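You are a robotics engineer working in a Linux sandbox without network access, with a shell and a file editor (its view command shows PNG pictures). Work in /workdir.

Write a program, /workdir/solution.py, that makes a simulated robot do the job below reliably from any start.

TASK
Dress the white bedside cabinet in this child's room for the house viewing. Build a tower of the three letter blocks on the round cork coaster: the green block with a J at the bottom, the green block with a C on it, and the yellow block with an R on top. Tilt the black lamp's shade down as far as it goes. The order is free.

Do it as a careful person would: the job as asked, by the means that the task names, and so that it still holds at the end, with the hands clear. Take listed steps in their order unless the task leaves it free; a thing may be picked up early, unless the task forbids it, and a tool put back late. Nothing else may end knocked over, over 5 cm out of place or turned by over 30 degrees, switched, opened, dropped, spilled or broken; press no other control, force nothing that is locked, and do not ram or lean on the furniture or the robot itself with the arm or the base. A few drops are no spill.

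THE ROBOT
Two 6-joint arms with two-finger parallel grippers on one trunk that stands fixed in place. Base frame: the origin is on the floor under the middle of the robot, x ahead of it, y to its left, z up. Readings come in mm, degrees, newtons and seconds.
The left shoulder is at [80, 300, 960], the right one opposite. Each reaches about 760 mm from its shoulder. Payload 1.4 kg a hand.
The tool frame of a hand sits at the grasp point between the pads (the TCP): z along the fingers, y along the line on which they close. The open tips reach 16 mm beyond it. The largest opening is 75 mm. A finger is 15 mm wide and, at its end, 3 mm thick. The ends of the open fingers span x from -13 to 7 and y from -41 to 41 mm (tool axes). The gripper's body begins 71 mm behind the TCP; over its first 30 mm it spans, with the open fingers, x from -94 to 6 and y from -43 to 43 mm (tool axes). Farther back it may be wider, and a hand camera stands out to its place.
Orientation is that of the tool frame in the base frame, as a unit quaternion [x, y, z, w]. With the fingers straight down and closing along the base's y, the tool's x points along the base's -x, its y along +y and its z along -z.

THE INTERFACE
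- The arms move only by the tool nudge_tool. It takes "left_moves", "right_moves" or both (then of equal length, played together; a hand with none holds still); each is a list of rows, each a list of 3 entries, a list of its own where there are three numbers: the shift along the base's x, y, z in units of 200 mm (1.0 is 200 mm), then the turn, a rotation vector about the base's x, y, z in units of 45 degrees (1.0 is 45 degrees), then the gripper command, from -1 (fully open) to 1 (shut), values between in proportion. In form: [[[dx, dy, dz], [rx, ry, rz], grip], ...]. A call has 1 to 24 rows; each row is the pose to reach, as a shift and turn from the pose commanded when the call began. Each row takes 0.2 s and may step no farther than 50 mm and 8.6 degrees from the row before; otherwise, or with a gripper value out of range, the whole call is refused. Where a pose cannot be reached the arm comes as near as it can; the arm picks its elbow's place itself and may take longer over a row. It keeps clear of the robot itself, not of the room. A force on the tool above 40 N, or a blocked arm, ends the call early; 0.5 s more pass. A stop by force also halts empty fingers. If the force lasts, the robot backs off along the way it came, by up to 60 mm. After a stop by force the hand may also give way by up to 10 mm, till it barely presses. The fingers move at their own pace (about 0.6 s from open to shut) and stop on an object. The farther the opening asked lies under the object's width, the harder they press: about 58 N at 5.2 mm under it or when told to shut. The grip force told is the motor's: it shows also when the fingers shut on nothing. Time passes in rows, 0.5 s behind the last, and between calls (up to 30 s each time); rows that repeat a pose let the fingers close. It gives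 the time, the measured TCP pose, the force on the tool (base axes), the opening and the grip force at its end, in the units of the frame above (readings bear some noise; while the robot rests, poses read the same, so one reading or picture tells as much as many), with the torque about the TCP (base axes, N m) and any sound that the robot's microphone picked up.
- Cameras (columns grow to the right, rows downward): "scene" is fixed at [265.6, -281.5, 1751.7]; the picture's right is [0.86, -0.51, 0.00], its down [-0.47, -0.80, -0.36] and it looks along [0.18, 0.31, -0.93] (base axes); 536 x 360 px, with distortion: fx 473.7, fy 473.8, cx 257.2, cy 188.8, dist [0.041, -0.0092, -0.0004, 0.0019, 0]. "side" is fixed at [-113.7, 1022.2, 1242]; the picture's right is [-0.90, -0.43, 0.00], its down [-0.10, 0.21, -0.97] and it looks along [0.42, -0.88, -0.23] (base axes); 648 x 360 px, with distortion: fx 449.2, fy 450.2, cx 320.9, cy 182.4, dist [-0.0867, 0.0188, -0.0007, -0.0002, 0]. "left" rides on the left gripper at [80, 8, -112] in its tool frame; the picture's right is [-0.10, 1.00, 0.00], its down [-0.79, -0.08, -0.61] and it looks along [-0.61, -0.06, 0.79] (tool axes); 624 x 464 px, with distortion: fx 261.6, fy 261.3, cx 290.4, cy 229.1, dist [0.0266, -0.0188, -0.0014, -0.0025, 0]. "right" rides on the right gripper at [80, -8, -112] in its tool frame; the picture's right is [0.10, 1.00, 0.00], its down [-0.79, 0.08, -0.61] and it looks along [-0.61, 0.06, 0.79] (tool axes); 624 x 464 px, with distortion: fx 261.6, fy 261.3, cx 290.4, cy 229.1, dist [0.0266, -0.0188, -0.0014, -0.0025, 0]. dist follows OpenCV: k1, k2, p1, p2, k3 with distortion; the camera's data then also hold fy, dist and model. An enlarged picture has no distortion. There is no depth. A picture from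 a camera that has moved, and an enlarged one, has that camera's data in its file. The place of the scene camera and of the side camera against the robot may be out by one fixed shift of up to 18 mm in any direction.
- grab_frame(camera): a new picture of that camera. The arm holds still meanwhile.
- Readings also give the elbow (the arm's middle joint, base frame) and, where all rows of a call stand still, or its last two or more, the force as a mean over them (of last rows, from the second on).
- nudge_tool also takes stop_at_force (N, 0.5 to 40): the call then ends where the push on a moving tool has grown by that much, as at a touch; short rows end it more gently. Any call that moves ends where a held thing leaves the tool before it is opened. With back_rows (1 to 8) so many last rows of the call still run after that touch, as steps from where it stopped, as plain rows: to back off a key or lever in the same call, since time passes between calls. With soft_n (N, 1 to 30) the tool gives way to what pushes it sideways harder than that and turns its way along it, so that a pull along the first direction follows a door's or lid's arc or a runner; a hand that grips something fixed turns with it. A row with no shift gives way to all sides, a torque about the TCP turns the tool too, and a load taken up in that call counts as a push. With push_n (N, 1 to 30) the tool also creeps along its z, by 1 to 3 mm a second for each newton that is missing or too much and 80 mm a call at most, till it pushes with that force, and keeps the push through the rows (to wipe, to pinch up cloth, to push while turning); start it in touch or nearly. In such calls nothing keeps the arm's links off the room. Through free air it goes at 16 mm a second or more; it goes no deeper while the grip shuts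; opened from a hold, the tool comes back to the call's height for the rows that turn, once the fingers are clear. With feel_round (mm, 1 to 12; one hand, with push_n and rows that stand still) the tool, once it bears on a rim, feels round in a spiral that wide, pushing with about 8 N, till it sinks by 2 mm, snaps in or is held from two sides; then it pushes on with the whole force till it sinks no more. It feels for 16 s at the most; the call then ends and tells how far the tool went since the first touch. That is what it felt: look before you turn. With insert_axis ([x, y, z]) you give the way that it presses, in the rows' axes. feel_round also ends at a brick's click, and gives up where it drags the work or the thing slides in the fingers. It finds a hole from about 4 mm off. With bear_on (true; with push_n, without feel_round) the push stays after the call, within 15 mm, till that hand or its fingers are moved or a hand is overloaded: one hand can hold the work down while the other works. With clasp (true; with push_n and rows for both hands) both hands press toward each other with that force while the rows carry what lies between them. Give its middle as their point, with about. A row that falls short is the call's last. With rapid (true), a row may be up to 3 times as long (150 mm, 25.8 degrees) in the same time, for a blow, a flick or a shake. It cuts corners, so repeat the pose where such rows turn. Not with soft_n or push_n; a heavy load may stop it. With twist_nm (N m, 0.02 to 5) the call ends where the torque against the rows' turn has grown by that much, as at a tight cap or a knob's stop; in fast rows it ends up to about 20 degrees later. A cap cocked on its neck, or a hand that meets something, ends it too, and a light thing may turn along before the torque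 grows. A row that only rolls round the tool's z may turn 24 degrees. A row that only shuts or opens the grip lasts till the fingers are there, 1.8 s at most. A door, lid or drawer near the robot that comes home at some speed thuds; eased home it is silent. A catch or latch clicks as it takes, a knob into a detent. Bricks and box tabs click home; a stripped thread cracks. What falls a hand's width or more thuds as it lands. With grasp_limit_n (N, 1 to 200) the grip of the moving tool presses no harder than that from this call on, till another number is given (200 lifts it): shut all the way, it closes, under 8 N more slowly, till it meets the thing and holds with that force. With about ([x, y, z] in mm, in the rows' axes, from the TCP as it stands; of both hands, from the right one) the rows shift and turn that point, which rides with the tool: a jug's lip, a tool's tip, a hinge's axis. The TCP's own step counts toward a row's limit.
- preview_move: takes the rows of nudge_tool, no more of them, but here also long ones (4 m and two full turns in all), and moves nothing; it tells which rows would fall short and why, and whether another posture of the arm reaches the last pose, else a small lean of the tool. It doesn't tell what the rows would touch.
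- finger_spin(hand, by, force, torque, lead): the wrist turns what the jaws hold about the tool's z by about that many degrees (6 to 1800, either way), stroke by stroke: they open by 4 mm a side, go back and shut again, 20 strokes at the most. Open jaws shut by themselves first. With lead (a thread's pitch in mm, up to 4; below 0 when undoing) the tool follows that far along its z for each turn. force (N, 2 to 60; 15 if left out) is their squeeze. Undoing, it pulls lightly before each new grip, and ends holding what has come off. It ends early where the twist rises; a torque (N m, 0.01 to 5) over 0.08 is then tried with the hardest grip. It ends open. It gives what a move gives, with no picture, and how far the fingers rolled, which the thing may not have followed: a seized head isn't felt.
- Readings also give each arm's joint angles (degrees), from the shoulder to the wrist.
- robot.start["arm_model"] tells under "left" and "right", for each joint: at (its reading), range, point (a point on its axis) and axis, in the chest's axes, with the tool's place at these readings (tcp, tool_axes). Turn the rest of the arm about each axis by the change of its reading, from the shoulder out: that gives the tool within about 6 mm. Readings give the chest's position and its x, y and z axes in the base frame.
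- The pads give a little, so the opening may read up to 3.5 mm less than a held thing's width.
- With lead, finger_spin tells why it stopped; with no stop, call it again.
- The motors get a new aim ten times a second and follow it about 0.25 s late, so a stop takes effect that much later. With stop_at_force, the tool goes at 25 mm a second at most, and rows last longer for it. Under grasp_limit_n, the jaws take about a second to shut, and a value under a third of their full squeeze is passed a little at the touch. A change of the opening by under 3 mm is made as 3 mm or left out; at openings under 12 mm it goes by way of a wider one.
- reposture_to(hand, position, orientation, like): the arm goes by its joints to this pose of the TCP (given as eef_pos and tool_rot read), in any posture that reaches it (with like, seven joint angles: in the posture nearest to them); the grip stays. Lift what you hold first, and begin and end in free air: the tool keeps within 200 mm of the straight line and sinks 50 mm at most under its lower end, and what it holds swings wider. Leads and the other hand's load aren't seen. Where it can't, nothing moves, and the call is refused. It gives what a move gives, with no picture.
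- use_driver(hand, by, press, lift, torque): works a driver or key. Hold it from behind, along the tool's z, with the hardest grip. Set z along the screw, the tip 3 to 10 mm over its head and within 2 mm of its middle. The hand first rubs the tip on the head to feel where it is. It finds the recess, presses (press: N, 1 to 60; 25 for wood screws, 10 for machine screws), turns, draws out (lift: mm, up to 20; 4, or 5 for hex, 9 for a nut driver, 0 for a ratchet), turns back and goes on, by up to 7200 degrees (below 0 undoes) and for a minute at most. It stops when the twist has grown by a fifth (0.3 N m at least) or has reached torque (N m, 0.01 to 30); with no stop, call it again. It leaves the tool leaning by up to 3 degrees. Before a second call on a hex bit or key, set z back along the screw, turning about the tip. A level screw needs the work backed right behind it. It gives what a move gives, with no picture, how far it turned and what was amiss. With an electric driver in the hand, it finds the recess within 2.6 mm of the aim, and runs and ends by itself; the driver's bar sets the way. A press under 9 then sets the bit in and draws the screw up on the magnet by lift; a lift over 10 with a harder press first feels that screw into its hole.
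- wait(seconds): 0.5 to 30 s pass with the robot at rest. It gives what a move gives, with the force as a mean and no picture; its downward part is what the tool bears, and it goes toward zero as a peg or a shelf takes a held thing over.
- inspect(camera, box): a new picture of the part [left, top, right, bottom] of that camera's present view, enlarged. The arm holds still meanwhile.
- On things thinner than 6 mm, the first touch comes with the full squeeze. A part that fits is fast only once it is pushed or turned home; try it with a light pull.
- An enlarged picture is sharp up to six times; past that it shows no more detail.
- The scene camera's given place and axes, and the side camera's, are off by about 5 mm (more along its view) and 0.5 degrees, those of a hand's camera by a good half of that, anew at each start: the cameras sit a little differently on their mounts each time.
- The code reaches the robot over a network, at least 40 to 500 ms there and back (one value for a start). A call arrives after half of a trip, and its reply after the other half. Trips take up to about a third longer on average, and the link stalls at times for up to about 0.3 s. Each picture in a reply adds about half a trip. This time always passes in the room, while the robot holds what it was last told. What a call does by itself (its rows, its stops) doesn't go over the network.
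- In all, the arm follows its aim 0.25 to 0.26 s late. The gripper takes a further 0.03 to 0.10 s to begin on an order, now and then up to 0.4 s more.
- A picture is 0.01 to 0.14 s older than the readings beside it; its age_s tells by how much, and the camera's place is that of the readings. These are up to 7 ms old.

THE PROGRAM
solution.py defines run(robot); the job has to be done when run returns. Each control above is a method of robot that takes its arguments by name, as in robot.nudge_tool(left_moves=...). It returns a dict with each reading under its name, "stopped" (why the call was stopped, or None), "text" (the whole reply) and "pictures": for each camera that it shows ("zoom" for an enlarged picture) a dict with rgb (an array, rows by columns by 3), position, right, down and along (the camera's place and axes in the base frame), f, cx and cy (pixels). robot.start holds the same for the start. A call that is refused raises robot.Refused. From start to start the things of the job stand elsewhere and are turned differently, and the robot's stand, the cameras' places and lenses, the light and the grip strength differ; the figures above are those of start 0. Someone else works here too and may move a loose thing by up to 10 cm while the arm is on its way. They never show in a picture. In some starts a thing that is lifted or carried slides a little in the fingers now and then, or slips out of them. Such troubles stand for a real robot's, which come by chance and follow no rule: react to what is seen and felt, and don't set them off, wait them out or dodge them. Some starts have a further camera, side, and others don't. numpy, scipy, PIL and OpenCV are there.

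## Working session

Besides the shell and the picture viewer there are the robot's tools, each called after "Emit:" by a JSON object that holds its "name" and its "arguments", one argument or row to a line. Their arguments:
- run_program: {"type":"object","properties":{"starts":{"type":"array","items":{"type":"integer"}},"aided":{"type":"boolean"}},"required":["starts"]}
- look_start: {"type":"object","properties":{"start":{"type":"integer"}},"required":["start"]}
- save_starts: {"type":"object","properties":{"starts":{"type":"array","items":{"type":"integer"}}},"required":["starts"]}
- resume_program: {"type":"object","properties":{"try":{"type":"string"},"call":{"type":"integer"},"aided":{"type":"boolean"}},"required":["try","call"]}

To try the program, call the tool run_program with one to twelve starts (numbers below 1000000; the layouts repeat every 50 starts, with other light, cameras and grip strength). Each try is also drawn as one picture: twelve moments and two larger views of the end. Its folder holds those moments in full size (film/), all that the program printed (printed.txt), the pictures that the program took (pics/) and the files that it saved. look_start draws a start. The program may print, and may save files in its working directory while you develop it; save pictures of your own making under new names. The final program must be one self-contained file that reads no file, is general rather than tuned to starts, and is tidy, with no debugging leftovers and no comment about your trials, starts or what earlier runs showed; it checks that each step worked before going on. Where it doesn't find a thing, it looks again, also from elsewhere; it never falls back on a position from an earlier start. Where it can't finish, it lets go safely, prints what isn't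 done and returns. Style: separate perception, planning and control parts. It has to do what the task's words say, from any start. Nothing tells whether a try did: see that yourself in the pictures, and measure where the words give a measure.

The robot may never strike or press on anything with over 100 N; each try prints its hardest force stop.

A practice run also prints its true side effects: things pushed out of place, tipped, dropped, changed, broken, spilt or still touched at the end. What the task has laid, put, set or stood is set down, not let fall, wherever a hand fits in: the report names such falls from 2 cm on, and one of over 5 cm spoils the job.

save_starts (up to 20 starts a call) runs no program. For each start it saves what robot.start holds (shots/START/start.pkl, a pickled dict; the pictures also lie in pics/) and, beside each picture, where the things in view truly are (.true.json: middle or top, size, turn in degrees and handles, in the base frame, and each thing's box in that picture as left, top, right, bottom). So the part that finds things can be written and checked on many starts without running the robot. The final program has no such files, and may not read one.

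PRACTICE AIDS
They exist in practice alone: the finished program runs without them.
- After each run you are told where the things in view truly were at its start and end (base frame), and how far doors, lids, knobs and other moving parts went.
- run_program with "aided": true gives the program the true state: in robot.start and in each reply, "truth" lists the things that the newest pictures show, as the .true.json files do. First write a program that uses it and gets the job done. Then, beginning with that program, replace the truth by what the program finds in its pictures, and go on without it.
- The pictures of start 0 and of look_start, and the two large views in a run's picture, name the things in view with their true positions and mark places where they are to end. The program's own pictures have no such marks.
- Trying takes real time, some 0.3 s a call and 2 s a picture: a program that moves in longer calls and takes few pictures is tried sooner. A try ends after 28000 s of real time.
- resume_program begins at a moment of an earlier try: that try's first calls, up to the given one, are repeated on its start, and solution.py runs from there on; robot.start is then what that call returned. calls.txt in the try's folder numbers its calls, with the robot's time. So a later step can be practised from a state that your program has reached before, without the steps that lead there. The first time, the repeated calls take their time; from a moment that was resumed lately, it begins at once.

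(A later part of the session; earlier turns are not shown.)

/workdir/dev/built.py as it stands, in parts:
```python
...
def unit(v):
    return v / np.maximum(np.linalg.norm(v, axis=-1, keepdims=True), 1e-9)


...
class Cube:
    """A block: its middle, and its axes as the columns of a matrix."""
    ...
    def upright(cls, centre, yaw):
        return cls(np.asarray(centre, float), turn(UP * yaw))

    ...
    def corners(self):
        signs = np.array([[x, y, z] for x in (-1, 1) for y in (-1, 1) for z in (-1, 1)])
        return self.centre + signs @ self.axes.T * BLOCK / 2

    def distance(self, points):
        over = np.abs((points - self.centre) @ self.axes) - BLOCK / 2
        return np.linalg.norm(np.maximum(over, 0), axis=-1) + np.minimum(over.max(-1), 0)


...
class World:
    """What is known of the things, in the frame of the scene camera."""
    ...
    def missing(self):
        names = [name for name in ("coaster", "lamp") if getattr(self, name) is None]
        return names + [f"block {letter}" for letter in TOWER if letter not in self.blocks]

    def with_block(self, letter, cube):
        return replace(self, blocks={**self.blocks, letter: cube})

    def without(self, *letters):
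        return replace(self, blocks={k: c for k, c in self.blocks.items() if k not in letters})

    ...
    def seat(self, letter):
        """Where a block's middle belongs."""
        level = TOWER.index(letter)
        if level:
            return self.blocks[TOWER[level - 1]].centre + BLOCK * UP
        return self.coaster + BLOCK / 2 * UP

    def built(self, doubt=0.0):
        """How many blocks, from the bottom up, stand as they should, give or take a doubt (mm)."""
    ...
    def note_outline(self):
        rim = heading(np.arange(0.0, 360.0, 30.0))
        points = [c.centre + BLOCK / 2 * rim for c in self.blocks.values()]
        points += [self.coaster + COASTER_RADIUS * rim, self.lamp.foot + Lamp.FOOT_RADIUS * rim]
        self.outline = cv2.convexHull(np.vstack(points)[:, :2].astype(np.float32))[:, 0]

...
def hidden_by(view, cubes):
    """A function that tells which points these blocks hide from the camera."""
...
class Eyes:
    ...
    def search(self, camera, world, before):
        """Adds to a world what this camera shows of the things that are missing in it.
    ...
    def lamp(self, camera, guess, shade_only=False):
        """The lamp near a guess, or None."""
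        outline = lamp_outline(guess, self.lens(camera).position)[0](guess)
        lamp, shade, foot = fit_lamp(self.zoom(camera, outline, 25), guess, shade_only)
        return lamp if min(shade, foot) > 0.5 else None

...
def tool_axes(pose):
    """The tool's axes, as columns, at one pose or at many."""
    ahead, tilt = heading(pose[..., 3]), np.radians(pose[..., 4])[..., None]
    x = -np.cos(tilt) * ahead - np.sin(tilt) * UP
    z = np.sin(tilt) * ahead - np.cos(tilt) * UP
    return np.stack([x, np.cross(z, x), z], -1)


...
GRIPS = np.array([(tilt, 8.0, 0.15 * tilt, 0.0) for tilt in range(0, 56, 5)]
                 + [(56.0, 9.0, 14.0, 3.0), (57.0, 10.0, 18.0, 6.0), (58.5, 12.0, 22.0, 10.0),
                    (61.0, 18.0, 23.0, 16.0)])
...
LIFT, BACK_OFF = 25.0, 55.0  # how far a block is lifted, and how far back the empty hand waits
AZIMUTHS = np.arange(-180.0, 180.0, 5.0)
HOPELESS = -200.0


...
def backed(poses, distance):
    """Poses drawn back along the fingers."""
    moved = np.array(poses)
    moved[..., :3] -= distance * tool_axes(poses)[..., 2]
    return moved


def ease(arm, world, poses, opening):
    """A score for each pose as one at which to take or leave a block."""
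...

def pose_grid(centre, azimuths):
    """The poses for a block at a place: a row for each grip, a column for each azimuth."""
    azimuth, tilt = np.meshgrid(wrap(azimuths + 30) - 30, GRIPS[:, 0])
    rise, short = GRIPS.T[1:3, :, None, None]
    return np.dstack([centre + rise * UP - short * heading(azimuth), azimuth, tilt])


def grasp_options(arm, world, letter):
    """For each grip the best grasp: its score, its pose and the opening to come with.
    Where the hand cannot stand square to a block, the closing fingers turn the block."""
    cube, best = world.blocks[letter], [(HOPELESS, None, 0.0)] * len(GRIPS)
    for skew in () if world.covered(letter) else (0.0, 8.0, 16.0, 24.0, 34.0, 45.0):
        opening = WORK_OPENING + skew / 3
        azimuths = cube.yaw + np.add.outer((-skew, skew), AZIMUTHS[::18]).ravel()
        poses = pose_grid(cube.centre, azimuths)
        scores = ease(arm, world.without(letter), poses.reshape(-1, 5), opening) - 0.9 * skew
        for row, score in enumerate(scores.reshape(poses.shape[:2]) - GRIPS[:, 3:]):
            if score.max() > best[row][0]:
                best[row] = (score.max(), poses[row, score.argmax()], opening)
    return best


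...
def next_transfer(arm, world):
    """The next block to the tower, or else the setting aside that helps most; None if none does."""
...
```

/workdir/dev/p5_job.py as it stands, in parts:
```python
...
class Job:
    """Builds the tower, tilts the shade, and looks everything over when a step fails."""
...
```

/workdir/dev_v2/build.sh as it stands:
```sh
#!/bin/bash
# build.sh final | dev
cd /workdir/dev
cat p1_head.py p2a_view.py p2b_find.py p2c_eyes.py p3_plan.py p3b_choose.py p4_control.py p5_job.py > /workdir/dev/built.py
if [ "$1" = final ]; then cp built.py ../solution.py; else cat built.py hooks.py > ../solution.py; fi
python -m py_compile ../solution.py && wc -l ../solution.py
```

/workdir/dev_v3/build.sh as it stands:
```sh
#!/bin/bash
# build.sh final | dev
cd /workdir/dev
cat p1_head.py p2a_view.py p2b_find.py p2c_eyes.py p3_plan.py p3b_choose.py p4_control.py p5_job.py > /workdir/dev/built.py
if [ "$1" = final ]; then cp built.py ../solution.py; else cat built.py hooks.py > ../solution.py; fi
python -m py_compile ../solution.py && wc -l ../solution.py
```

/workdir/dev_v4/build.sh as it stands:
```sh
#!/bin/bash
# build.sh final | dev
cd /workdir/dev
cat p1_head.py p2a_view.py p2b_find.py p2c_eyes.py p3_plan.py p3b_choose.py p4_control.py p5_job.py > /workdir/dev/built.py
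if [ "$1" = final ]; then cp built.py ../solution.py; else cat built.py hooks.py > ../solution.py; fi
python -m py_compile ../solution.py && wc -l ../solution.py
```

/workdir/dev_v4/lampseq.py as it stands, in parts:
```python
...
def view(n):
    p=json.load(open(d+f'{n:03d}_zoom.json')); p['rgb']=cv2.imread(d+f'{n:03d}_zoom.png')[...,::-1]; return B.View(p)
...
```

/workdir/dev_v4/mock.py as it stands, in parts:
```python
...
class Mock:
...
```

View /workdir/view/out.png

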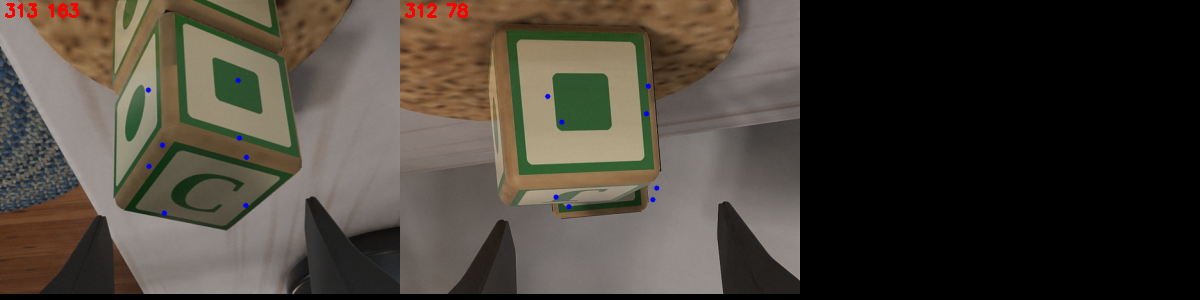

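```bash
cd /workdir/dev; cat p2a_view.py p2b_find.py
```

```text
# ======================================================================================
# Perception
# ======================================================================================

class View:
    """A picture together with the camera that took it."""

    def __init__(self, picture):
        self.rgb = np.asarray(picture["rgb"], np.float32)
        self.size = np.array(self.rgb.shape[1::-1])
        self.position = np.array(picture["position"], float)
        self.axes = Rotation.from_matrix(
            np.array([picture["right"], picture["down"], picture["along"]], float).T).as_matrix()
        self.focal = np.array([picture["f"], picture.get("fy", picture["f"])], float)
        self.centre = np.array([picture["cx"], picture["cy"]], float)
        self.dist = np.array(picture.get("dist", np.zeros(5)), float)

    def project(self, points):
        local = (points - self.position) @ self.axes
        depth = np.maximum(local[..., 2], 1.0)
        x, y = np.clip(local[..., 0] / depth, -2, 2), np.clip(local[..., 1] / depth, -2, 2)
        k1, k2, p1, p2, k3 = self.dist
        r2 = np.minimum(x * x + y * y, 2.5)
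        gain = 1 + r2 * (k1 + r2 * (k2 + r2 * k3))
        bent = np.stack([x * gain + 2 * p1 * x * y + p2 * (r2 + 2 * x * x),
                         y * gain + 2 * p2 * x * y + p1 * (r2 + 2 * y * y)], -1)
        return self.centre + self.focal * bent

    def ray(self, pixel):
        """The line of sight through a pixel, scaled to unit depth."""
        bent = ((np.asarray(pixel, float) - self.centre) / self.focal).reshape(1, 1, 2)
        return self.axes @ np.append(cv2.undistortPoints(bent, np.eye(3), self.dist).ravel(), 1.0)

    def at_height(self, pixel, height):
        ray = self.ray(pixel)
        return self.position + ray * (height - self.position[2]) / min(ray[2], -1e-3)

    def scale(self, point):
        """Pixels per mm at a point."""
        return self.focal[0] / max((point - self.position) @ self.axes[:, 2], 1.0)

    def shows(self, points):
        pixels = self.project(points)
        return np.all((pixels > 1) & (pixels < self.size - 2), -1)

    def sample(self, image, points):
        pixels = self.project(points)
        return map_coordinates(image, [pixels[..., 1], pixels[..., 0]], order=1, mode="nearest")

    def ink(self, colour, blur):
        """How strongly each pixel shows a colour, whatever the light: about 1 on the paint.
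        Bare wood and a block's pale ground show neither green nor yellow."""
        r, g, b = np.moveaxis(cv2.GaussianBlur(self.rgb, (0, 0), max(blur, 0.3)), -1, 0)
        if colour == "green":
            return (g - r) / (g + r + 30) / 0.2
        if colour == "yellow":
            red_and_green = np.minimum(2 * r - g, 1.9 * g - 0.9 * r)
            return np.maximum((red_and_green - b) / (g + b + 30) / 0.4, 0.1)
        if colour == "cork":
            return (r - b) / (r + b + 30) / 0.25
        return -np.log(np.maximum(r, np.maximum(g, b)) + 12)


def peak(curves, steps):
    """Where each curve (a row) is highest, between the steps, and how high it is there."""
    best = np.clip(curves.argmax(1), 1, len(steps) - 2)
    rows = np.arange(len(curves))
    before, at, after = (curves[rows, best + k] for k in (-1, 0, 1))
    bend = np.maximum(2 * at - before - after, 1e-9)
    return steps[best] + np.clip((after - before) / (2 * bend), -1, 1) * (steps[1] - steps[0]), at


def edge_residual(view, points, outward, tangent):
    """A function that tells how far (mm) model points are seen from these edge points."""
    pixels = view.project(points)
    along = unit(view.project(points + tangent) - pixels)
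    across = np.stack([-along[:, 1], along[:, 0]], -1)
    across *= np.sign(np.sum((view.project(points + outward) - pixels) * across, -1))[:, None]
    across /= view.scale(points.mean(0))
    return lambda model: np.sum((view.project(model) - pixels) * across, -1)


def robust_fit(misses, scale, pull, count):
    """The numbers (so many) that make the misses small, where those far over the scale count
    for little, against a pull towards what is expected. Gives them and the misses left."""
    def residual(x):
        miss = misses(x) / scale
        return np.append(scale * np.sign(miss) * np.sqrt(np.log1p(miss ** 2)), pull(x))

    x = least_squares(residual, np.zeros(count), method="lm", max_nfev=12 * (count + 1)).x
    return x, misses(x)


def hidden_by(view, cubes):
    """A function that tells which points these blocks hide from the camera."""
    def hidden(points):
        sight = unit(view.position - points)[:, None] * np.arange(1.5, 150.0, 3.0)[:, None]
        behind = [(cube.distance(points[:, None] + sight) < 0.5).any(1) for cube in cubes]
        return np.any(behind + [np.zeros(len(points), bool)], axis=0)
    return hidden


# ---- Blocks: every face bears a painted frame, and the frames give the block's pose.

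FRAME_MIDDLE, FRAME_WIDTH = 13.55, 1.9


def frame_samples(count):
    """Points along the frames in the block's axes, with their faces' normals, the ways
    out from the faces' middles and the ways along the frames."""
    ways = np.vstack([np.eye(3), -np.eye(3)])
    rows = [(n * BLOCK / 2 + out * FRAME_MIDDLE + np.cross(n, out) * t, n, out, np.cross(n, out))
            for n in ways for out in ways if n @ out == 0 for t in np.linspace(-10.5, 10.5, count)]
    return np.array(rows).swapaxes(0, 1)


def visible_frames(view, cube, samples, hidden):
    """The samples that face the camera: their points in the block's axes, how squarely they
    are seen, and the samples in the base's axes."""
    placed = samples @ cube.axes.T
    placed[0] += cube.centre
    facing = np.sum(unit(view.position - placed[0]) * placed[1], -1)
    seen = facing > 0.15
    seen[seen] = ~hidden(placed[0][seen])
    return samples[0][seen], facing[seen], placed[:, seen]


def search_cube(view, colour, guesses, radius, hidden):
    """Slides each guess by up to radius (mm) across the picture, to where its frames match.
    Gives the few best that differ from each other."""
    shrink = min(1.0, 0.9 / view.scale(guesses[0].centre))
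    ink = np.sqrt(np.maximum(view.ink(colour, 0.45 / shrink) + 0.2, 0))
    ink = cv2.resize(ink, None, fx=shrink, fy=shrink)
    reach = int(radius * view.scale(guesses[0].centre) * shrink) + 1
    pad = 2 * reach + 2
    windows = sliding_window_view(np.pad(ink, pad, "edge"), (2 * reach + 1,) * 2)
    samples, matches = frame_samples(4), []
    for cube in guesses:
        _, facing, (points, _, outward, _) = visible_frames(view, cube, samples, hidden)
        if not len(points):
            continue
        values = []
        for offset in (0.0, -2.6, 2.6):
            pixels = np.rint((view.project(points + offset * outward) + 0.5) * shrink - 0.5)
            x, y = np.clip(pixels + pad - reach, 0, np.array(windows.shape[1::-1]) - 1).T
            values.append(windows[y.astype(int), x.astype(int)])
        contrast = np.clip(values[0] - np.maximum(values[1], values[2]), 0, 0.25)
        score = np.tensordot(facing / np.sqrt(facing.sum()), contrast, 1).astype(np.float32)
        rows, columns = np.nonzero(score == cv2.dilate(score, np.ones((7, 7), np.uint8)))
        for k in np.argsort(-score[rows, columns])[:2]:
            slide = (np.array([columns[k], rows[k]]) - reach) / shrink
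            ray = view.ray(view.project(cube.centre) + slide)
            slid = Cube(view.position + ray * view.focal[0] / view.scale(cube.centre), cube.axes)
            matches.append((score[rows[k], columns[k]], slid))
    best = []
    for _, cube in sorted(matches, key=lambda match: -match[0])[:40]:
        if not any(np.linalg.norm(np.cross(cube.centre - other.centre, view.axes[:, 2])) < 3
                   and cube.angle_to(other) < 9 for other in best):
            best.append(cube)
    return best[:5]


def refine_cube(view, ink, cube, sway, hidden):
    """Fits the frames to the picture, for a cube whose tilt is known to about sway (degrees).
    Gives the cube and the share of its frames that fit."""
    pixel = 1 / view.scale(cube.centre)
    samples, guessed, share = frame_samples(9), cube.axes, 0.0
    for span in (3.2, 2.6, 2.0, 1.4, 1.0):
        local, facing, (points, _, outward, tangent) = visible_frames(view, cube, samples, hidden)
        steps = np.linspace(-span, span, 31)

        def ink_at(offset):
            return view.sample(ink, points[:, None] + (steps + offset)[:, None] * outward[:, None])

        half, rim = FRAME_WIDTH / 2, max(0.45, 0.8 * pixel)
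        rise = np.maximum(ink_at(rim - half) - ink_at(-rim - half), 0)
        fall = np.maximum(ink_at(half - rim) - ink_at(half + rim), 0)
        offset, contrast = peak(np.sqrt(rise * fall), steps)
        good = (contrast > 0.1) & view.shows(points)
        if good.sum() < 14:
            return cube, 0.0
        edges = points + offset[:, None] * outward
        miss = edge_residual(view, edges[good], outward[good], tangent[good])
        tilted = turn_vector(cube.axes @ guessed.T)[:2]
        x, left = robust_fit(
            lambda x: miss(cube.centre + x[:3] + local[good] @ (turn(x[3:]) @ cube.axes).T),
            0.15 * span, lambda x: 0.3 / sway * (tilted + x[3:5]), 6)
        cube = Cube(cube.centre + x[:3], turn(x[3:]) @ cube.axes)
        fits = np.minimum(contrast[good] / 0.2, 1) / (1 + (left / max(0.3, 0.6 * pixel)) ** 4)
        share = fits @ facing[good] / max(facing.sum(), 20.0)
    return cube, share


def find_cube(view, colour, guesses, radius, sway, others):
    """The block of a colour within about radius (mm) of the guesses, among other blocks, or None.
    It is expected to lean as the first guess does, to about sway (degrees)."""
    hidden, first = hidden_by(view, others), guesses[0]
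    sight = first.centre - view.position
    count = int(0.8 * radius / np.linalg.norm(sight) / 0.06)
    guesses = [Cube(cube.centre + 0.06 * k * sight, cube.axes)
               for k in sorted(range(-count, count + 1), key=abs) for cube in guesses]
    ink = view.ink(colour, max(0.2 * view.scale(first.centre), 0.6))
    best, found = 0.55, None
    for match in search_cube(view, colour, guesses, radius, hidden):
        cube, share = refine_cube(view, ink, match, sway, hidden)
        tilted = turn_vector(cube.squared_to(first.axes).axes @ first.axes.T)[:2]
        share -= 0.004 * np.linalg.norm(tilted)
        if share > best:
            best, found = share, cube
    return found


LETTER_STROKES = {  # width and the points along the stroke, from the face's middle
    "J": [(4.2, [(2, 7.5), (2, -4.5), (1, -6.5)]), (1.2, [(-2, 9.1), (6, 9.1)]),
          (1.5, [(1.5, -7), (-0.5, -8.8), (-3, -9.1), (-5.3, -8.4), (-5.4, -5.6)])],
    "C": [(3.4, [(-4.4, 4.6), (-5.6, 2), (-5.6, -2), (-4.4, -4.6)]),
          (1.3, [(-4, 6), (-1.5, 7.3), (2, 7.6), (5.7, 6.4), (5.7, 4)]),
          (1.3, [(-4, -6), (-1.5, -7.3), (2, -7.4), (5.7, -6.2), (5.7, -3.6)])]}


def read_letter(view, cube):
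    """The letter that a green block shows on one of its faces, or None."""
    steps, normals = np.arange(-11, 11.1, 0.25), np.vstack([cube.axes.T, -cube.axes.T])
    best, found = 0.6, None
    for normal, across in zip(normals, np.roll(normals, 1, 0)):
        middle = cube.centre + normal * BLOCK / 2
        if unit(view.position - middle) @ normal < 0.2:
            continue
        down = np.cross(across, normal)
        points = middle + steps[None, :, None] * across + steps[:, None, None] * down
        face = cv2.GaussianBlur(view.sample(view.ink("green", 0.5), points), (0, 0), 2.5)
        for letter, strokes in LETTER_STROKES.items():
            drawn = np.zeros(face.shape, np.float32)
            for width, stroke in strokes:
                pixels = np.rint((np.array(stroke) * (1, -1) + 11) * 4).astype(np.int32)
                cv2.polylines(drawn, [pixels], False, 1.0, int(width * 4))
            drawn = cv2.GaussianBlur(drawn, (0, 0), 2.5).ravel()
            match = max(np.corrcoef(np.rot90(face, k).ravel(), drawn)[0, 1] for k in range(4))
            if match > best:
                best, found = match, letter
    return found


# ---- Maps of the space before the robot, seen from above, in which things are searched.

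CELL = 4.0
MAP_X, MAP_Y = np.arange(220.0, 860.0, CELL), np.arange(-440.0, 440.0, CELL)


def map_points(height):
    return np.stack(np.broadcast_arrays(MAP_X[:, None], MAP_Y[None, :], height), -1)


def from_above(view, image, height):
    """An image laid on the level plane at a height; 0 where the picture does not reach."""
    points = map_points(height)
    return view.sample(image, points) * view.shows(points)


def map_peaks(score, height, least, count):
    """The places of a map's highest peaks, the highest first."""
    top = (score == cv2.dilate(score, np.ones((9, 9), np.uint8))) & (score > least)
    return list(map_points(height)[top][np.argsort(-score[top])[:count]])


def disc(radius):
    """A filter for maps that takes the mean over a disc."""
    steps = np.arange(-int(radius / CELL), int(radius / CELL) + 1) * CELL
    inside = np.hypot(steps[:, None], steps) <= radius
    return (inside / inside.sum()).astype(np.float32)


def block_spots(view, height):
    """Places at a height where the picture has a small patch of the blocks' colours."""
    r, g, b = np.moveaxis(cv2.GaussianBlur(view.rgb, (0, 0), 0.7), -1, 0)
    paint = np.minimum(g - b, 2.3 * g - b - 1.3 * r) / (g + 40)
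    paint = from_above(view, np.clip(paint, 0, 0.4), height)
    score = cv2.filter2D(paint, -1, disc(18)) - cv2.filter2D(paint, -1, disc(60))
    return map_peaks(score, height, 0.04, 6)


# ---- The coaster: a cork disc on the pale top.

RIM_ROUNDING = 2.0


def coaster_spots(view, height):
    """Places at a height where the picture has a patch of cork's colour and the coaster's size."""
    r, g, b = np.moveaxis(cv2.GaussianBlur(view.rgb, (0, 0), 1.2), -1, 0)
    hue = (g - b) / np.maximum(r - b, 1)
    cork = (view.ink("cork", 1.2) > 0.55) & (hue > 0.35) & (hue < 0.8)
    cork = from_above(view, cork.astype(np.float32), height)
    inner, outer = (cv2.filter2D(cork, -1, disc(COASTER_RADIUS + d)) for d in (-2, 20))
    return map_peaks(3 * inner - 4 * outer, height, 0.2, 3)


def fit_coaster(view, centre, hidden):
    """Fits the coaster's outline. Gives the middle of its top and the share of it that fits."""
    pixel = 1 / view.scale(centre)
    ink = np.minimum(view.ink("cork", max(0.4 / pixel, 0.8)), 0.9)
    dark = view.ink("black", 1.0)
    outward = heading(np.arange(0.0, 360.0, 4.0))
    tangent, share = np.cross(UP, outward), 0.0
    for span in (28.0, 16.0, 8.0, 4.0, 3.0):
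        across = unit(np.cross(tangent, view.position - centre - COASTER_RADIUS * outward))
        rim = ((COASTER_RADIUS - RIM_ROUNDING) * outward + RIM_ROUNDING * across
               - np.where(across[:, 2:] > 0, RIM_ROUNDING, COASTER_HEIGHT - RIM_ROUNDING) * UP)
        steps, reach = np.linspace(-span, span, 57), max(1.2, 0.08 * span, 1.5 * pixel)
        line = (centre + rim)[:, None] + steps[:, None] * outward[:, None]
        inside, outside = line - reach * outward[:, None], line + reach * outward[:, None]
        on_top = view.sample(dark, outside + outward[:, None]) < view.sample(dark, inside) + 0.35
        fall = view.sample(ink, inside) - view.sample(ink, outside)
        fall = fall * (on_top & view.shows(outside))
        offset, contrast = peak(gaussian_filter1d(fall, 1.0, axis=1), steps)
        good = (contrast > 0.25) & ~hidden(centre + rim)
        if good.sum() < 20:
            return centre, 0.0
        miss = edge_residual(view, (centre + rim + offset[:, None] * outward)[good],
                             outward[good], tangent[good])
        depth = unit(centre - view.position)
        x, left = robust_fit(lambda x: miss(centre + x + rim[good]), 0.12 * span,
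                             lambda x: 0.01 * span * x @ depth, 3)
        centre, share = centre + x, np.sum(np.abs(left) < max(0.8, pixel)) / len(rim)
    return centre, share


def find_coaster(view, guess, cubes):
    centre, share = fit_coaster(view, guess, hidden_by(view, cubes))
    return centre if share > 0.3 else None


# ---- The lamp: the dark outlines of its foot and its shade.

FOOT_OUT = heading(np.arange(0.0, 360.0, 10.0))  # the ways out of the foot, all round it


def shade_outline(lamp, eye):
    """The edge of the shade's dark outside as seen from a place, in the shade's axes:
    points, the ways out of the shade there, and the ways along the edge."""
    eye = lamp.shade_axes() @ (eye - lamp.on_shade(np.zeros(3)))
    off_axis, towards = np.hypot(eye[1], eye[2]), np.arctan2(eye[2], eye[1])
    ahead, rows = np.array([1.0, 0.0, 0.0]), []

    def radial(angle):
        return np.array([0.0, np.cos(towards + angle), np.sin(towards + angle)])

    def tangent(angle):
        return radial(angle + np.pi / 2)

    def grazing(along):
        before, radius, after = np.interp([along - 1, along, along + 1], *Lamp.PROFILE.T)
        slope = (after - before) / 2
        cosine = (radius + slope * (eye[0] - along)) / off_axis
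        return radius, slope, np.arccos(np.clip(cosine, -1, 1))

    for along in (-20, -12, -4, 4, 12, 33, 39, 50, 58, 66, 76, 84, 92, 103, 109, 115):
        radius, slope, angle = grazing(along)
        for way in (radial(angle), radial(-angle)) if 0 < angle < np.pi else ():
            rows.append((along * ahead + radius * way, way, ahead + slope * way))
    (back, back_radius), (mouth, mouth_radius) = Lamp.PROFILE[[0, -1]]
    for angle in np.linspace(-0.85, 0.85, 19) * grazing(mouth - 2)[2]:
        rows.append((mouth * ahead + mouth_radius * radial(angle), ahead, tangent(angle)))
    for angle in np.array([-0.9, -0.7, -0.5, 0.5, 0.7, 0.9]) + np.pi * (eye[0] < back):
        rows.append((back * ahead + back_radius * radial(angle), -ahead, tangent(angle)))
    return np.array(rows).swapaxes(0, 1)


def lamp_outline(lamp, eye):
    """A function that puts the outline's points on a lamp of about this pose, and the
    ways out of the lamp and along the outline at those points."""
    on_shade, shade_out, shade_along = shade_outline(lamp, eye)
    facing = (FOOT_OUT @ (eye - lamp.foot) > Lamp.FOOT_RADIUS)[:, None]
    on_foot = Lamp.FOOT_RADIUS * FOOT_OUT + np.where(facing, 4.0, 12.0) * UP
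    axes = lamp.shade_axes()
    return (lambda other: np.vstack([other.on_shade(on_shade), other.foot + on_foot]),
            np.vstack([shade_out @ axes, FOOT_OUT]),
            np.vstack([shade_along @ axes, np.cross(UP, FOOT_OUT)]))


def darkness(view, blur):
    """0 on what is as pale as the cabinet or the wall, 1 on what is as dark as the lamp."""
    dark = view.ink("black", blur)
    return np.clip((dark - np.percentile(dark, 35) - 0.15) / 0.75, 0, 1)


def search_lamp(view, top):
    """The poses of the lamp whose outlines best match the picture, the best first."""
    places, pad = map_points(top)[::2, ::2], 40
    middle, dark = places.mean((0, 1)), darkness(view, 1.2) + 1
    layers = np.array([np.pad(from_above(view, dark, top + z)[::2, ::2], pad)
                       for z in range(0, 420, 10)], np.float32)
    windows = sliding_window_view(layers, places.shape[:2], axis=(1, 2))

    def looked_up(points):
        x, y, z = np.rint((points - middle) / (2 * CELL, 2 * CELL, 10)).astype(int).T
        return windows[z, x + pad, y + pad]

    def contrast(points, outward):
        deep, inside, outside = (looked_up(points + d * outward) for d in (-20, -8, 10))
        return (((inside - 1) * (2.2 - outside) + 0.4 * (deep - 1) - 0.7) * (outside > 0)).mean(0)

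    foot, found = contrast(middle + 10 * UP + Lamp.FOOT_RADIUS * FOOT_OUT, FOOT_OUT), []
    for azimuth in np.arange(0.0, 360.0, 10.0):
        for elevation in (5.0, -25.0, -55.0):
            lamp = Lamp(middle, azimuth, elevation)
            points, outward, _ = shade_outline(lamp, view.position)
            score = 0.5 * foot + contrast(lamp.on_shade(points), outward @ lamp.shade_axes())
            found.append((score.max(), replace(lamp, foot=places.reshape(-1, 3)[score.argmax()])))
    return [lamp for _, lamp in sorted(found, key=lambda pair: -pair[0])[:6]]


def fit_lamp(view, lamp, shade_only=False):
    """Fits the lamp's outline, or only the shade's elevation on a lamp that stands where it did.
    Gives the lamp and the shares that fit: of the shade's outline, and of the foot's as far as
    that lies in the picture and not behind the shade."""
    pixel = 1 / view.scale(lamp.hinge)
    dark = darkness(view, max(0.6 / pixel, 0.6))
    free = np.array([0.0, 0.0, 0.0, 1.0]) if shade_only else np.ones(4)
    for span in (24.0, 16.0, 10.0, 6.0, 4.0, 4.0):
        place, outward, tangent = lamp_outline(lamp, view.position)
        points, steps, reach = place(lamp), np.linspace(-span, span, 41), max(2.0, 1.2 * pixel)
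        on_shade = np.arange(len(points)) < len(points) - len(FOOT_OUT)
        across = unit(np.cross(unit(points - view.position), tangent))
        outward = across * np.sign(np.sum(across * outward, -1))[:, None]
        line = points[:, None] + steps[:, None] * outward[:, None]
        fall = (view.sample(dark, line - reach * outward[:, None])
                - view.sample(dark, line + reach * outward[:, None])) * view.shows(line)
        offset, contrast = peak(gaussian_filter1d(fall, 1.5, axis=1), steps)
        good = contrast > 0.25
        if np.sum(good & on_shade) < 12:
            return lamp, 0.0, 0.0
        edges = points + offset[:, None] * outward
        miss = edge_residual(view, edges[good], outward[good], tangent[good])

        def moved(x):
            return Lamp(lamp.foot + (x[0], x[1], 0), lamp.azimuth + x[2], lamp.elevation + x[3])

        x, left = robust_fit(lambda x: miss(place(moved(free * x))[good]), 0.2 * span,
                             lambda x: 0.03 * x, 4)
        lamp = moved(free * x)
    fits = good.copy()
    fits[good] = np.abs(left) < max(4.0, 1.5 * pixel)
    sight = unit(view.position - points)[:, None] * np.arange(60.0, 450.0, 10.0)[:, None]
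    in_view = view.shows(points) & (lamp.shade_distance(points[:, None] + sight) > 4).all(1)
    on_foot = in_view & ~on_shade
    return lamp, fits[on_shade].mean(), fits[on_foot].sum() / max(on_foot.sum(), 8)
```

```bash
cd /workdir/dev; cat mock.py | head -80; cat mkharness.py; ls ../shots | wc -l
```

```text
import sys, time, numpy as np, cv2, built as B
from common import load
from scipy.spatial.transform import Rotation as R
np.set_printoptions(precision=1, suppress=True)
class Mock:
    class Refused(Exception): pass
    def __init__(s, n, blank=()):
        s.start, s.truth = load(n); s.blank = blank; s.calls = 0; s.width = 0.0; s.on_move = None
        s.st = {k: v for k, v in s.start.items() if k.startswith(('left_', 'right_'))}
        s.mount = {}
        for side in ('left', 'right'):
            p = s.start['pictures'][side]; A = R.from_quat(s.st[side + '_tool_rot']).as_matrix()
            s.mount[side] = [(np.array(p['position']) - s.st[side + '_eef_pos']) @ A] + [np.array(p[k]) @ A for k in ('right', 'down', 'along')]
    def pic(s, cam):
        p = dict(s.start['pictures'][cam])
        if cam in s.mount:
            A = R.from_quat(s.st[cam + '_tool_rot']).as_matrix(); m = s.mount[cam]
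            p.update(position=s.st[cam + '_eef_pos'] + A @ m[0], right=A @ m[1], down=A @ m[2], along=A @ m[3])
        if cam in s.blank: p['rgb'] = np.full_like(p['rgb'], 128)
        return p
    def grab_frame(s, camera): s.calls += 1; return dict(pictures={camera: s.pic(camera)})
    def inspect(s, camera, box):
        s.calls += 1; p = s.pic(camera); h, w = p['rgb'].shape[:2]; l, t, r, b = box
        assert 0 <= l < r <= w and 0 <= t < b <= h, box
        k = min(w / (r - l), h / (b - t)); K = np.array([[p['f'], 0, p['cx']], [0, p.get('fy', p['f']), p['cy']], [0, 0, 1]])
        N = np.array([[p['f'] * k, 0, (p['cx'] - l) * k], [0, p['f'] * k, (p['cy'] - t) * k], [0, 0, 1]])
        mx, my = cv2.initUndistortRectifyMap(K, np.array(p['dist'], float), None, N, (int((r - l) * k), int((b - t) * k)), cv2.CV_32FC1)
        z = {a: p[a] for a in ('position', 'right', 'down', 'along')}
        z.update(rgb=cv2.remap(p['rgb'], mx, my, cv2.INTER_CUBIC), f=N[0, 0], cx=N[0, 2], cy=N[1, 2])
        return dict(pictures=dict(zoom=z))
    def nudge_tool(s, **k):
        s.calls += 1
        for side in ('left', 'right'):
            rows = k.get(side + '_moves')
            if rows:
                assert 1 <= len(rows) <= 24
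                P = np.array([[0, 0, 0]] + [r[0] for r in rows]) * 200; Q = R.from_rotvec(np.array([[0, 0, 0]] + [r[1] for r in rows]) * 45, degrees=True)
                if np.linalg.norm(np.diff(P, axis=0), axis=1).max() > 50 or np.degrees((Q[1:] * Q[:-1].inv()).magnitude()).max() > 8.6: raise s.Refused('too long a step')
                s.st[side + '_eef_pos'] = np.array(s.st[side + '_eef_pos']) + P[-1]
                s.st[side + '_tool_rot'] = (Q[-1] * R.from_quat(s.st[side + '_tool_rot'])).as_quat()
                s.st[side + '_opening'] = max((1 - rows[-1][2]) * 37.5, s.width)
        return dict(s.st, stopped=s.on_move() if s.on_move else None)
if __name__ == '__main__':
    for blank in (('scene', 'left', 'side'), ('left',), ('scene', 'left')):
        m = Mock(3, blank); t = time.time(); B.MOST_STEPS = 3
        print('--- blank', blank); B.run(m); print(m.calls, 'calls', round(time.time() - t), 's')
    # side camera search
    ok = 0
    for n in range(0, 50, 3):
        m = Mock(n)
        if 'side' not in m.start['pictures']: continue
        j = B.Job(m); w = B.World(); j.eyes.search('side', w, B.World())
        T = [np.array(t['centre']) for t in m.truth if t['name'] == 'letter block']
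        print(n, 'missing', w.missing(), {k: round(min(np.linalg.norm(c.centre - t) for t in T)) for k, c in w.blocks.items()})
import json,sys
modes=json.loads(sys.argv[1])
table={round(json.load(open(f'/workdir/shots/{n}/pics/000_scene.json'))['position'][0],1):m for n,m in modes.items()}
assert len(table)==len(modes)
H='''

# ---------------- recovery harness (practice only) ----------------
_TABLE = %r
_H = dict(mode=None, used=False)
_init = Job.__init__
def _jinit(j, robot):
    _init(j, robot); x = robot.start['pictures']['scene']['position'][0]
    _H['mode'] = _TABLE[min(_TABLE, key=lambda k: abs(k - x))]; print('MODE', _H['mode'])
Job.__init__ = _jinit
_stack = Job.stack
def _hstack(j, yaw):
    m, letter = _H['mode'], j.load.letter
    if not _H['used'] and m[0] in ('lose', 'coaster') and m[1] == letter:
        _H['used'] = True
        if m[0] == 'coaster':
            j.world.coaster = j.world.coaster + np.array([m[2], m[3], 0.0])
        else:
            load = j.load
            for a in np.arange(m[3], m[3] + 360.0, 30.0):
                place = j.world.coaster + m[2] * heading(a) + UP * (BLOCK / 2 + m[4])
                if j.release_aim(place, yaw + m[5], 4.0) is not None: break
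            _P('HARNESS sets', letter, 'at', place)
            j.set_down(place, j.carry_over(place, yaw + m[5], 4.0))
            j.load, j.world = load, j.world.without(letter)
            raise Trouble('harness: block lost')
    return _stack(j, yaw)
Job.stack = _hstack
_tilt = Job.tilt_shade
def _htilt(j):
    m = _H['mode']
    if not _H['used'] and m[0] == 'lamp':
        _H['used'] = True; j.world.lamp = replace(j.world.lamp, foot=j.world.lamp.foot + np.array([m[1], m[2], 0.0]))
    return _tilt(j)
Job.tilt_shade = _htilt
_search = Eyes.search
def _hsearch(e, cam, w, b):
    had = set(w.blocks), w.coaster is not None
    _search(e, cam, w, b); m = _H['mode']
    if m[0] == 'blind' and cam == 'scene':
        for name in m[1:]:
            if name == 'coaster' and not had[1]: w.coaster = None
            elif name in w.blocks and name not in had[0]: del w.blocks[name]
Eyes.search = _hsearch
''' % table
open('../solution.py','w').write(open('built.py').read()+open('hooks.py').read()+H)
151
```

```bash
cd /workdir; cp -r dev dev_v5; cd dev; python - <<'E'
import re
def sub(f,a,b,n=1):
    s=open(f).read(); assert s.count(a)>=1,(f,a); 
    if n==1: assert s.count(a)==1,(f,a,s.count(a))
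    open(f,'w').write(s.replace(a,b))
sub('p2a_view.py','''def hidden_by(view, cubes):
    """A function that tells which points these blocks hide from the camera."""
    def hidden(points):
        sight = unit(view.position - points)[:, None] * np.arange(1.5, 150.0, 3.0)[:, None]
        behind = [(cube.distance(points[:, None] + sight) < 0.5).any(1) for cube in cubes]
        return np.any(behind + [np.zeros(len(points), bool)], axis=0)
''','''def hidden_by(cubes, eye):
    """A function that tells which points these blocks hide from an eye, or from each of many."""
    def hidden(points):
        sight = unit(eye - points)[:, None] * np.arange(1.5, 150.0, 3.0)[:, None]
        behind = [(cube.distance(points[:, None] + sight) < 0.5).any(1) for cube in cubes]
        return np.any(behind + [np.zeros(len(sight), bool)], axis=0)
''')
sub('p2a_view.py','hidden_by(view, others)','hidden_by(others, view.position)')
sub('p2b_find.py','hidden_by(view, cubes)','hidden_by(cubes, view.position)')
sub('p3b_choose.py','''HOPELESS = -200.0
''','''HAND_CAMERA = np.array([80.0, 8.0, -112.0])  # in the tool's axes
HOPELESS = -200.0
''')
sub('p3b_choose.py','''def pose_grid(centre, azimuths):''','''def hidden_share(world, cube, poses):
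    """For each grasp, how much of a block the others hide from the waiting hand's camera."""
    eyes = backed(poses, BACK_OFF)[:, :3] + tool_axes(poses) @ HAND_CAMERA
    hidden = hidden_by(world.blocks.values(), eyes)
    return np.mean([hidden(corner[None]) for corner in cube.corners()], axis=0)


def pose_grid(centre, azimuths):''')
sub('p3b_choose.py','''    cube, best = world.blocks[letter], [(HOPELESS, None, 0.0)] * len(GRIPS)
''','''    cube, around = world.blocks[letter], world.without(letter)
    best = [(HOPELESS, None, 0.0)] * len(GRIPS)
''')
sub('p3b_choose.py','''        scores = ease(arm, world.without(letter), poses.reshape(-1, 5), opening) - 0.9 * skew
''','''        scores = ease(arm, around, poses.reshape(-1, 5), opening) - 0.9 * skew
        scores -= 80 * (hidden_share(around, cube, poses.reshape(-1, 5)) - 0.5).clip(min=0)
''')
E
grep -n "hidden_by" *.py | grep -v "^built\|solution_dev_keep" ; cp ../dev_v5/built.py /workdir/dev/built_old.py; ./build.sh dev; cat common.py | head -40
```

```text
p2a_view.py:94:def hidden_by(cubes, eye):
p2a_view.py:197:    hidden, first = hidden_by(others, view.position), guesses[0]
p2b_find.py:116:    centre, share = fit_coaster(view, guess, hidden_by(cubes, view.position))
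p3b_choose.py:46:    hidden = hidden_by(world.blocks.values(), eyes)
s1.py:11:        try: hid=hidden_by(v,args[3])
s3.py:10:    hid=hidden_by(v,args[3])
show.py:24:            _,_,(p,_,o,_)=visible_frames(v,c,frame_samples(5),hidden_by(v,args[-1])); dots(im,v,p,(255,0,0) if r is not None else (0,0,255))
t11.py:9:        c,q=fit_coaster(v,args[0],hidden_by(v,args[1])); J=[f[4] for f in G if f[0]=='find_cube']
1875 ../solution.py
import pickle, json, glob, numpy as np, cv2, os
def load(n):
    s=pickle.load(open(f'/workdir/shots/{n}/start.pkl','rb'))
    things=[]
    for f in sorted(glob.glob(f'/workdir/shots/{n}/pics/*.true.json')):
        for t in json.load(open(f))['things']:
            if 'centre' not in t: continue
            if not any(u['name']==t['name'] and u['centre']==t['centre'] for u in things): things.append(t)
    return s,things
def save(name,rgb): cv2.imwrite('/workdir/view/'+name,cv2.cvtColor(np.ascontiguousarray(rgb),cv2.COLOR_RGB2BGR))
def grid(ims,cols):
    h=max(i.shape[0] for i in ims); w=max(i.shape[1] for i in ims)
    rows=(len(ims)+cols-1)//cols
    G=np.zeros((rows*h,cols*w,3),np.uint8)
    for k,i in enumerate(ims):
        G[k//cols*h:k//cols*h+i.shape[0],k%cols*w:k%cols*w+i.shape[1]]=i
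    return G
```

```bash
cd /workdir/dev; cat > cmpplan.py <<'E'
import sys, numpy as np, built as B, built_old as O, time
from mock import Mock
from multiprocessing import Pool
def one(n):
    m=Mock(n); j=B.Job(m); w=B.World(); j.eyes.search('scene', w, B.World())
    if w.missing(): return f'{n} missing {w.missing()}'
    w.note_outline(); out=[]
    for step in range(6):
        if w.built()==3: break
        t0=time.time(); a=B.next_transfer(j.arm,w); t1=time.time(); b=O.next_transfer(j.arm,w); t2=time.time()
        if a is None: out.append('None'); break
        hs=B.hidden_share(w.without(b.letter), w.blocks[b.letter], b.grasp[None])[0]
        hn=B.hidden_share(w.without(a.letter), w.blocks[a.letter], a.grasp[None])[0]
        same=a.letter==b.letter and np.allclose(a.grasp,b.grasp)
        out.append(f'{a.letter}{"" if a.place is None else "*"} {hs:.2f}' + ('' if same else f' CHANGED->{hn:.2f} {b.grasp[3:]} {a.grasp[3:]}'))
        w=w.with_block(a.letter,B.Cube.upright(w.seat(a.letter) if a.place is None else a.place,a.yaw))
    return f'{n} '+' | '.join(out)+f' t {t1-t0:.2f} {t2-t1:.2f}'
if __name__=='__main__':
    with Pool(4) as p:
        for l in p.map(one, range(50)): print(l)
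E
nproc; OMP_NUM_THREADS=1 python cmpplan.py
```

```text
2
0 missing ['block J', 'block C', 'block R']
1 missing ['block J', 'block C', 'block R']
2 missing ['block J', 'block C', 'block R']
3 missing ['block J', 'block C', 'block R']
4 missing ['block J', 'block C', 'block R']
5 missing ['block J', 'block C', 'block R']
6 missing ['block J', 'block C', 'block R']
7 missing ['block J', 'block C', 'block R']
8 missing ['block J', 'block C', 'block R']
9 missing ['block J', 'block C', 'block R']
10 missing ['block J', 'block C', 'block R']
11 missing ['block J', 'block C', 'block R']
12 missing ['block J', 'block C', 'block R']
13 missing ['block J', 'block C', 'block R']
14 missing ['block J', 'block C', 'block R']
15 missing ['block J', 'block C', 'block R']
16 missing ['block J', 'block C', 'block R']
17 missing ['block J', 'block C', 'block R']
18 missing ['block J', 'block C', 'block R']
19 missing ['block J', 'block C', 'block R']
20 missing ['block J', 'block C', 'block R']
21 missing ['block J', 'block C', 'block R']
22 missing ['block J', 'block C', 'block R']
23 missing ['block J', 'block C', 'block R']
24 missing ['block J', 'block C', 'block R']
25 missing ['block J', 'block C', 'block R']
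26 missing ['block J', 'block C', 'block R']
27 missing ['block J', 'block C', 'block R']
28 missing ['block J', 'block C', 'block R']
29 missing ['block J', 'block C', 'block R']
30 missing ['block J', 'block C', 'block R']
31 missing ['block J', 'block C', 'block R']
32 missing ['block J', 'block C', 'block R']
33 missing ['block J', 'block C', 'block R']
34 missing ['block J', 'block C', 'block R']
35 missing ['block J', 'block C', 'block R']
36 missing ['block J', 'block C', 'block R']
37 missing ['block J', 'block C', 'block R']
38 missing ['block J', 'block C', 'block R']
39 missing ['block J', 'block C', 'block R']
40 missing ['block J', 'block C', 'block R']
41 missing ['block J', 'block C', 'block R']
42 missing ['block J', 'block C', 'block R']
43 missing ['block J', 'block C', 'block R']
44 missing ['block J', 'block C', 'block R']
45 missing ['block J', 'block C', 'block R']
46 missing ['block J', 'block C', 'block R']
47 missing ['block J', 'block C', 'block R']
48 missing ['block J', 'block C', 'block R']
49 missing ['block J', 'block C', 'block R']
```

```bash
cd /workdir/dev; python - <<'E'
import numpy as np, built as B, built_old as O
from mock import Mock
for M in (B,O):
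    for n in (0,1,2):
        m=Mock(n); j=M.Job(m); w=M.World(); j.eyes.search('scene', w, M.World()); print(M.__name__, n, w.missing())
print([t for t in m.truth if 'block' in t['name']])
E
cat replay2.py | head -50; ls ../runs | tail -40
```

```text
built 0 ['block J', 'block C', 'block R']
built 1 ['block J', 'block C', 'block R']
built 2 ['block J', 'block C', 'block R']
built_old 0 ['block J', 'block C', 'block R']
built_old 1 ['block J', 'block C', 'block R']
built_old 2 ['block J', 'block C', 'block R']
[{'name': 'letter block', 'centre': [472.0, 119.0, 737.0], 'size': [34.0, 34.0, 34.0], 'yaw': -99.0, 'tilt': 0, 'foot_top_z': [720.0, 754.0], 'box': [121, 196, 168, 235]}, {'name': 'letter block', 'centre': [616.0, 205.0, 737.0], 'size': [34.0, 34.0, 34.0], 'yaw': -52.0, 'tilt': 0, 'foot_top_z': [720.0, 754.0], 'box': [231, 272, 261, 308]}, {'name': 'letter block', 'centre': [409.0, -46.0, 737.0], 'size': [34.0, 34.0, 34.0], 'yaw': -170.0, 'tilt': 0, 'foot_top_z': [720.0, 754.0], 'box': [-61, 159, 12, 205]}]
"""replay2.py RUNDIR NPICS [module]: feeds a try's recorded pictures, in order, to the program, with the dev log."""
import sys, glob, json, pickle, numpy as np, cv2, mock, os
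d = '/workdir/runs/' + sys.argv[1] + '/pics/'
def pic(f):
    p = json.load(open(f)); p['rgb'] = cv2.imread(f[:-4] + 'png')[..., ::-1]; return p
files = sorted((f for f in glob.glob(d + '*.json') if 'true' not in f), key=lambda f: int(f.split('/')[-1].split('_')[0]))
n = int(sys.argv[1].split('start')[-1])
start = pickle.load(open(f'/workdir/shots/{n if os.path.exists(f"/workdir/shots/{n}") else n % 50}/start.pkl', 'rb'))
start['pictures'] = {f.split('_')[-1][:-5]: pic(f) for f in files if f.split('/')[-1].startswith('000')}
mock.load = lambda n: (start, None)
class Replay(mock.Mock):
    q = [f for f in files if not f.split('/')[-1].startswith('000')][:int(sys.argv[2])]
    def nxt(s):
        if not s.q: raise SystemExit
        print('        pic', s.q[0].split('/')[-1])
        p = pic(s.q.pop(0))
        if p['position'][2] < 1150:
            m = s.mount['left']; A = np.array([p['right'], p['down'], p['along']]).T @ np.array(m[1:])
            s.st['left_tool_rot'] = mock.R.from_matrix(A).as_quat(); s.st['left_eef_pos'] = np.array(p['position']) - A @ m[0]
        return p
    def grab_frame(s, camera): return dict(pictures={camera: s.nxt()})
    def inspect(s, camera, box): return dict(pictures={'zoom': s.nxt()})
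src = open(sys.argv[3] if len(sys.argv) > 3 else d + '../solution.py').read() + open('hooks.py').read()
import types; M = types.ModuleType('M'); sys.modules['M'] = M; exec(compile(src, 'x', 'exec'), M.__dict__)
m = Replay(0); m.width = 33.0
M._run(M._Robot(m))
025_start180404
025_start190506
025_start200609
025_start210711
025_start220814
025_start230915
025_start241017
025_start251118
025_start261220
025_start271322
032_start200609
032_start322
032_start334
032_start358
032_start369
032_start370
032_start371
032_start378
032_start380
032_start383
032_start387
032_start393
033_start300
033_start301
033_start302
033_start303
033_start304
033_start305
033_start306
033_start307
033_start308
033_start309
034_start302
034_start303
034_start308
034_start310
034_start311
034_start312
034_start313
034_start314
```

```bash
cd /workdir/dev; cat > cmpplan.py <<'E'
import sys, numpy as np, built as B, built_old as O, time
from mock import Mock
from multiprocessing import Pool
def one(n):
    m=Mock(n); j=B.Job(m); w=B.World(); j.eyes.search('scene', w, B.World())
    T=[t for t in m.truth if t['name']=='letter block']
    if len(T)!=3 or w.coaster is None or w.lamp is None: return f'{n} skip'
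    w.top=720.0; w.coaster[2]=726; w.lamp.foot[2]=720
    w.coaster[:2]=[t for t in m.truth if 'coaster' in t['name']][0]['centre'][:2]
    w.blocks={l:B.Cube.upright(t['centre'],t['yaw']) for l,t in zip('JCR',T)}
    w.note_outline(); out=[]
    for step in range(6):
        if w.built()==3: break
        t0=time.time(); a=B.next_transfer(j.arm,w); t1=time.time(); b=O.next_transfer(j.arm,w); t2=time.time()
        if a is None: out.append('None'); break
        hs=B.hidden_share(w.without(b.letter), w.blocks[b.letter], b.grasp[None])[0]
        hn=B.hidden_share(w.without(a.letter), w.blocks[a.letter], a.grasp[None])[0]
        same=a.letter==b.letter and np.allclose(a.grasp,b.grasp)
        out.append(f'{a.letter}{"" if a.place is None else "*"} {hs:.2f}' + ('' if same else f' CHANGED->{hn:.2f} {b.grasp[3:]} {a.grasp[3:]}'))
        w=w.with_block(a.letter,B.Cube.upright(w.seat(a.letter) if a.place is None else a.place,a.yaw))
    return f'{n} '+' | '.join(out)+f' t {t1-t0:.2f} {t2-t1:.2f}'
if __name__=='__main__':
    with Pool(2) as p:
        for l in p.map(one, range(50)): print(l)
E
OMP_NUM_THREADS=1 python cmpplan.py
```

```text
0 J 0.00 | C 0.00 | R 0.00 t 0.15 0.11
1 J 0.00 | C 0.00 | R 0.00 t 0.14 0.10
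2 J 0.00 | C 0.00 | R 0.00 t 0.16 0.11
3 J 0.00 | C 0.00 | R 0.00 t 0.16 0.11
4 J 0.00 | C 0.00 | R 0.00 t 0.16 0.12
5 J 0.00 | C 0.00 | R 0.00 t 0.17 0.12
6 J 0.00 | C 0.00 | R 0.00 t 0.17 0.11
7 J 0.00 | C 0.00 | R 0.00 t 0.15 0.12
8 J 0.00 | C 0.00 | R 0.00 t 0.15 0.11
9 J 0.00 | C 0.00 | R 0.00 t 0.15 0.10
10 J 0.00 | C 0.00 | R 0.00 t 0.15 0.12
11 J 0.00 | C 0.00 | R 0.00 t 0.16 0.11
12 J 0.00 | C 0.00 | R 0.00 t 0.16 0.12
13 J 0.00 | C 0.00 | R 0.00 t 0.15 0.11
14 J 0.00 | C 0.00 | R 0.00 t 0.15 0.10
15 J 0.00 | C 0.00 | R 0.00 t 0.15 0.11
16 J 0.00 | C 0.00 | R 0.00 t 0.16 0.11
17 J 0.00 | C 0.00 | R 0.00 t 0.15 0.12
18 J 0.00 | C 0.00 | R 0.00 t 0.15 0.11
19 J 0.00 | C 0.00 | R 0.00 t 0.14 0.10
20 J 0.00 | C 0.00 | R 0.00 t 0.14 0.10
21 J 0.00 | C 0.00 | R 0.00 t 0.15 0.10
22 J 0.00 | C 0.00 | R 0.00 t 0.15 0.11
23 J 0.00 | C 0.00 | R 0.00 t 0.15 0.11
24 J 0.00 | C 0.00 | R 0.00 t 0.15 0.11
25 J 0.00 | C 0.00 | R 0.00 t 0.15 0.11
26 J 0.00 | C 0.00 | R 0.00 t 0.15 0.10
27 J 0.00 | C 0.00 | R 0.00 t 0.14 0.10
28 J 0.00 | C 0.00 | R 0.00 t 0.15 0.11
29 J 0.00 | C 0.00 | R 0.00 t 0.14 0.11
30 J 0.00 | C 0.00 | R 0.00 t 0.14 0.10
31 J 0.00 | C 0.00 | R 0.00 t 0.14 0.09
32 J 0.00 | C 0.00 | R 0.00 t 0.14 0.10
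33 J 0.00 | C 0.00 | R 0.00 t 0.14 0.10
34 J 0.00 | C 0.00 | R 0.00 t 0.13 0.10
35 J 0.00 | C 0.00 | R 0.00 t 0.14 0.09
36 J 0.00 | C 0.00 | R 0.00 t 0.14 0.10
37 J 0.00 | C 0.00 | R 0.00 t 0.14 0.10
38 J 0.00 | C 0.00 | R 0.00 t 0.13 0.09
39 J 0.00 | C 0.00 | R 0.00 t 0.13 0.09
40 J 0.00 | C 0.00 | R 0.00 t 0.13 0.10
41 J 0.00 | C 0.00 | R 0.00 t 0.13 0.09
42 J 0.00 | C 0.00 | R 0.00 t 0.15 0.09
43 J 0.00 | C 0.00 | R 0.00 t 0.13 0.10
44 J 0.00 | C 0.00 | R 0.00 t 0.14 0.10
45 J 0.00 | C 0.00 | R 0.00 t 0.14 0.10
46 J 0.00 | C 0.00 | R 0.00 t 0.15 0.10
47 J 0.00 | C 0.00 | R 0.00 t 0.14 0.10
48 J 0.00 | C 0.00 | R 0.00 t 0.14 0.10
49 J 0.00 | C 0.00 | R 0.00 t 0.13 0.09
```

```bash
cd /workdir/dev; ./build.sh dev; python mkharness.py '{"312":["lose","C",47,0,0,0],"313":["lose","R",54,270,0,0],"315":["lose","R",60,0,0,20],"316":["lose","C",70,330,-6,30],"317":["lose","R",42,30,0,45],"318":["lose","C",44,300,0,10]}'; python -m py_compile ../solution.py; cat sum.py
```

```text
1875 ../solution.py
import sys,glob,re
for d in sorted(glob.glob(f'/workdir/runs/{sys.argv[1]}_*')):
    L=open(d+'/out.txt').read().split('\n')
    ev=[]
    for l in L:
        m=re.match(r'\[ *(\d+) +(\d+)s\] (TRANSFER.*letter=.(.)|STACK|SET_ASIDE|TILT_SHADE|SURVEY|END)',l)
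        if m: ev.append((m.group(4) or m.group(3)[:3].lower())+m.group(1))
        elif l.startswith('Looking'): ev.append('<'+l[15:]+'>')
        elif l.startswith('   !!'): ev.append('!!'+l[14:70])
    print(d.split('/')[-1],' '.join(ev))
```

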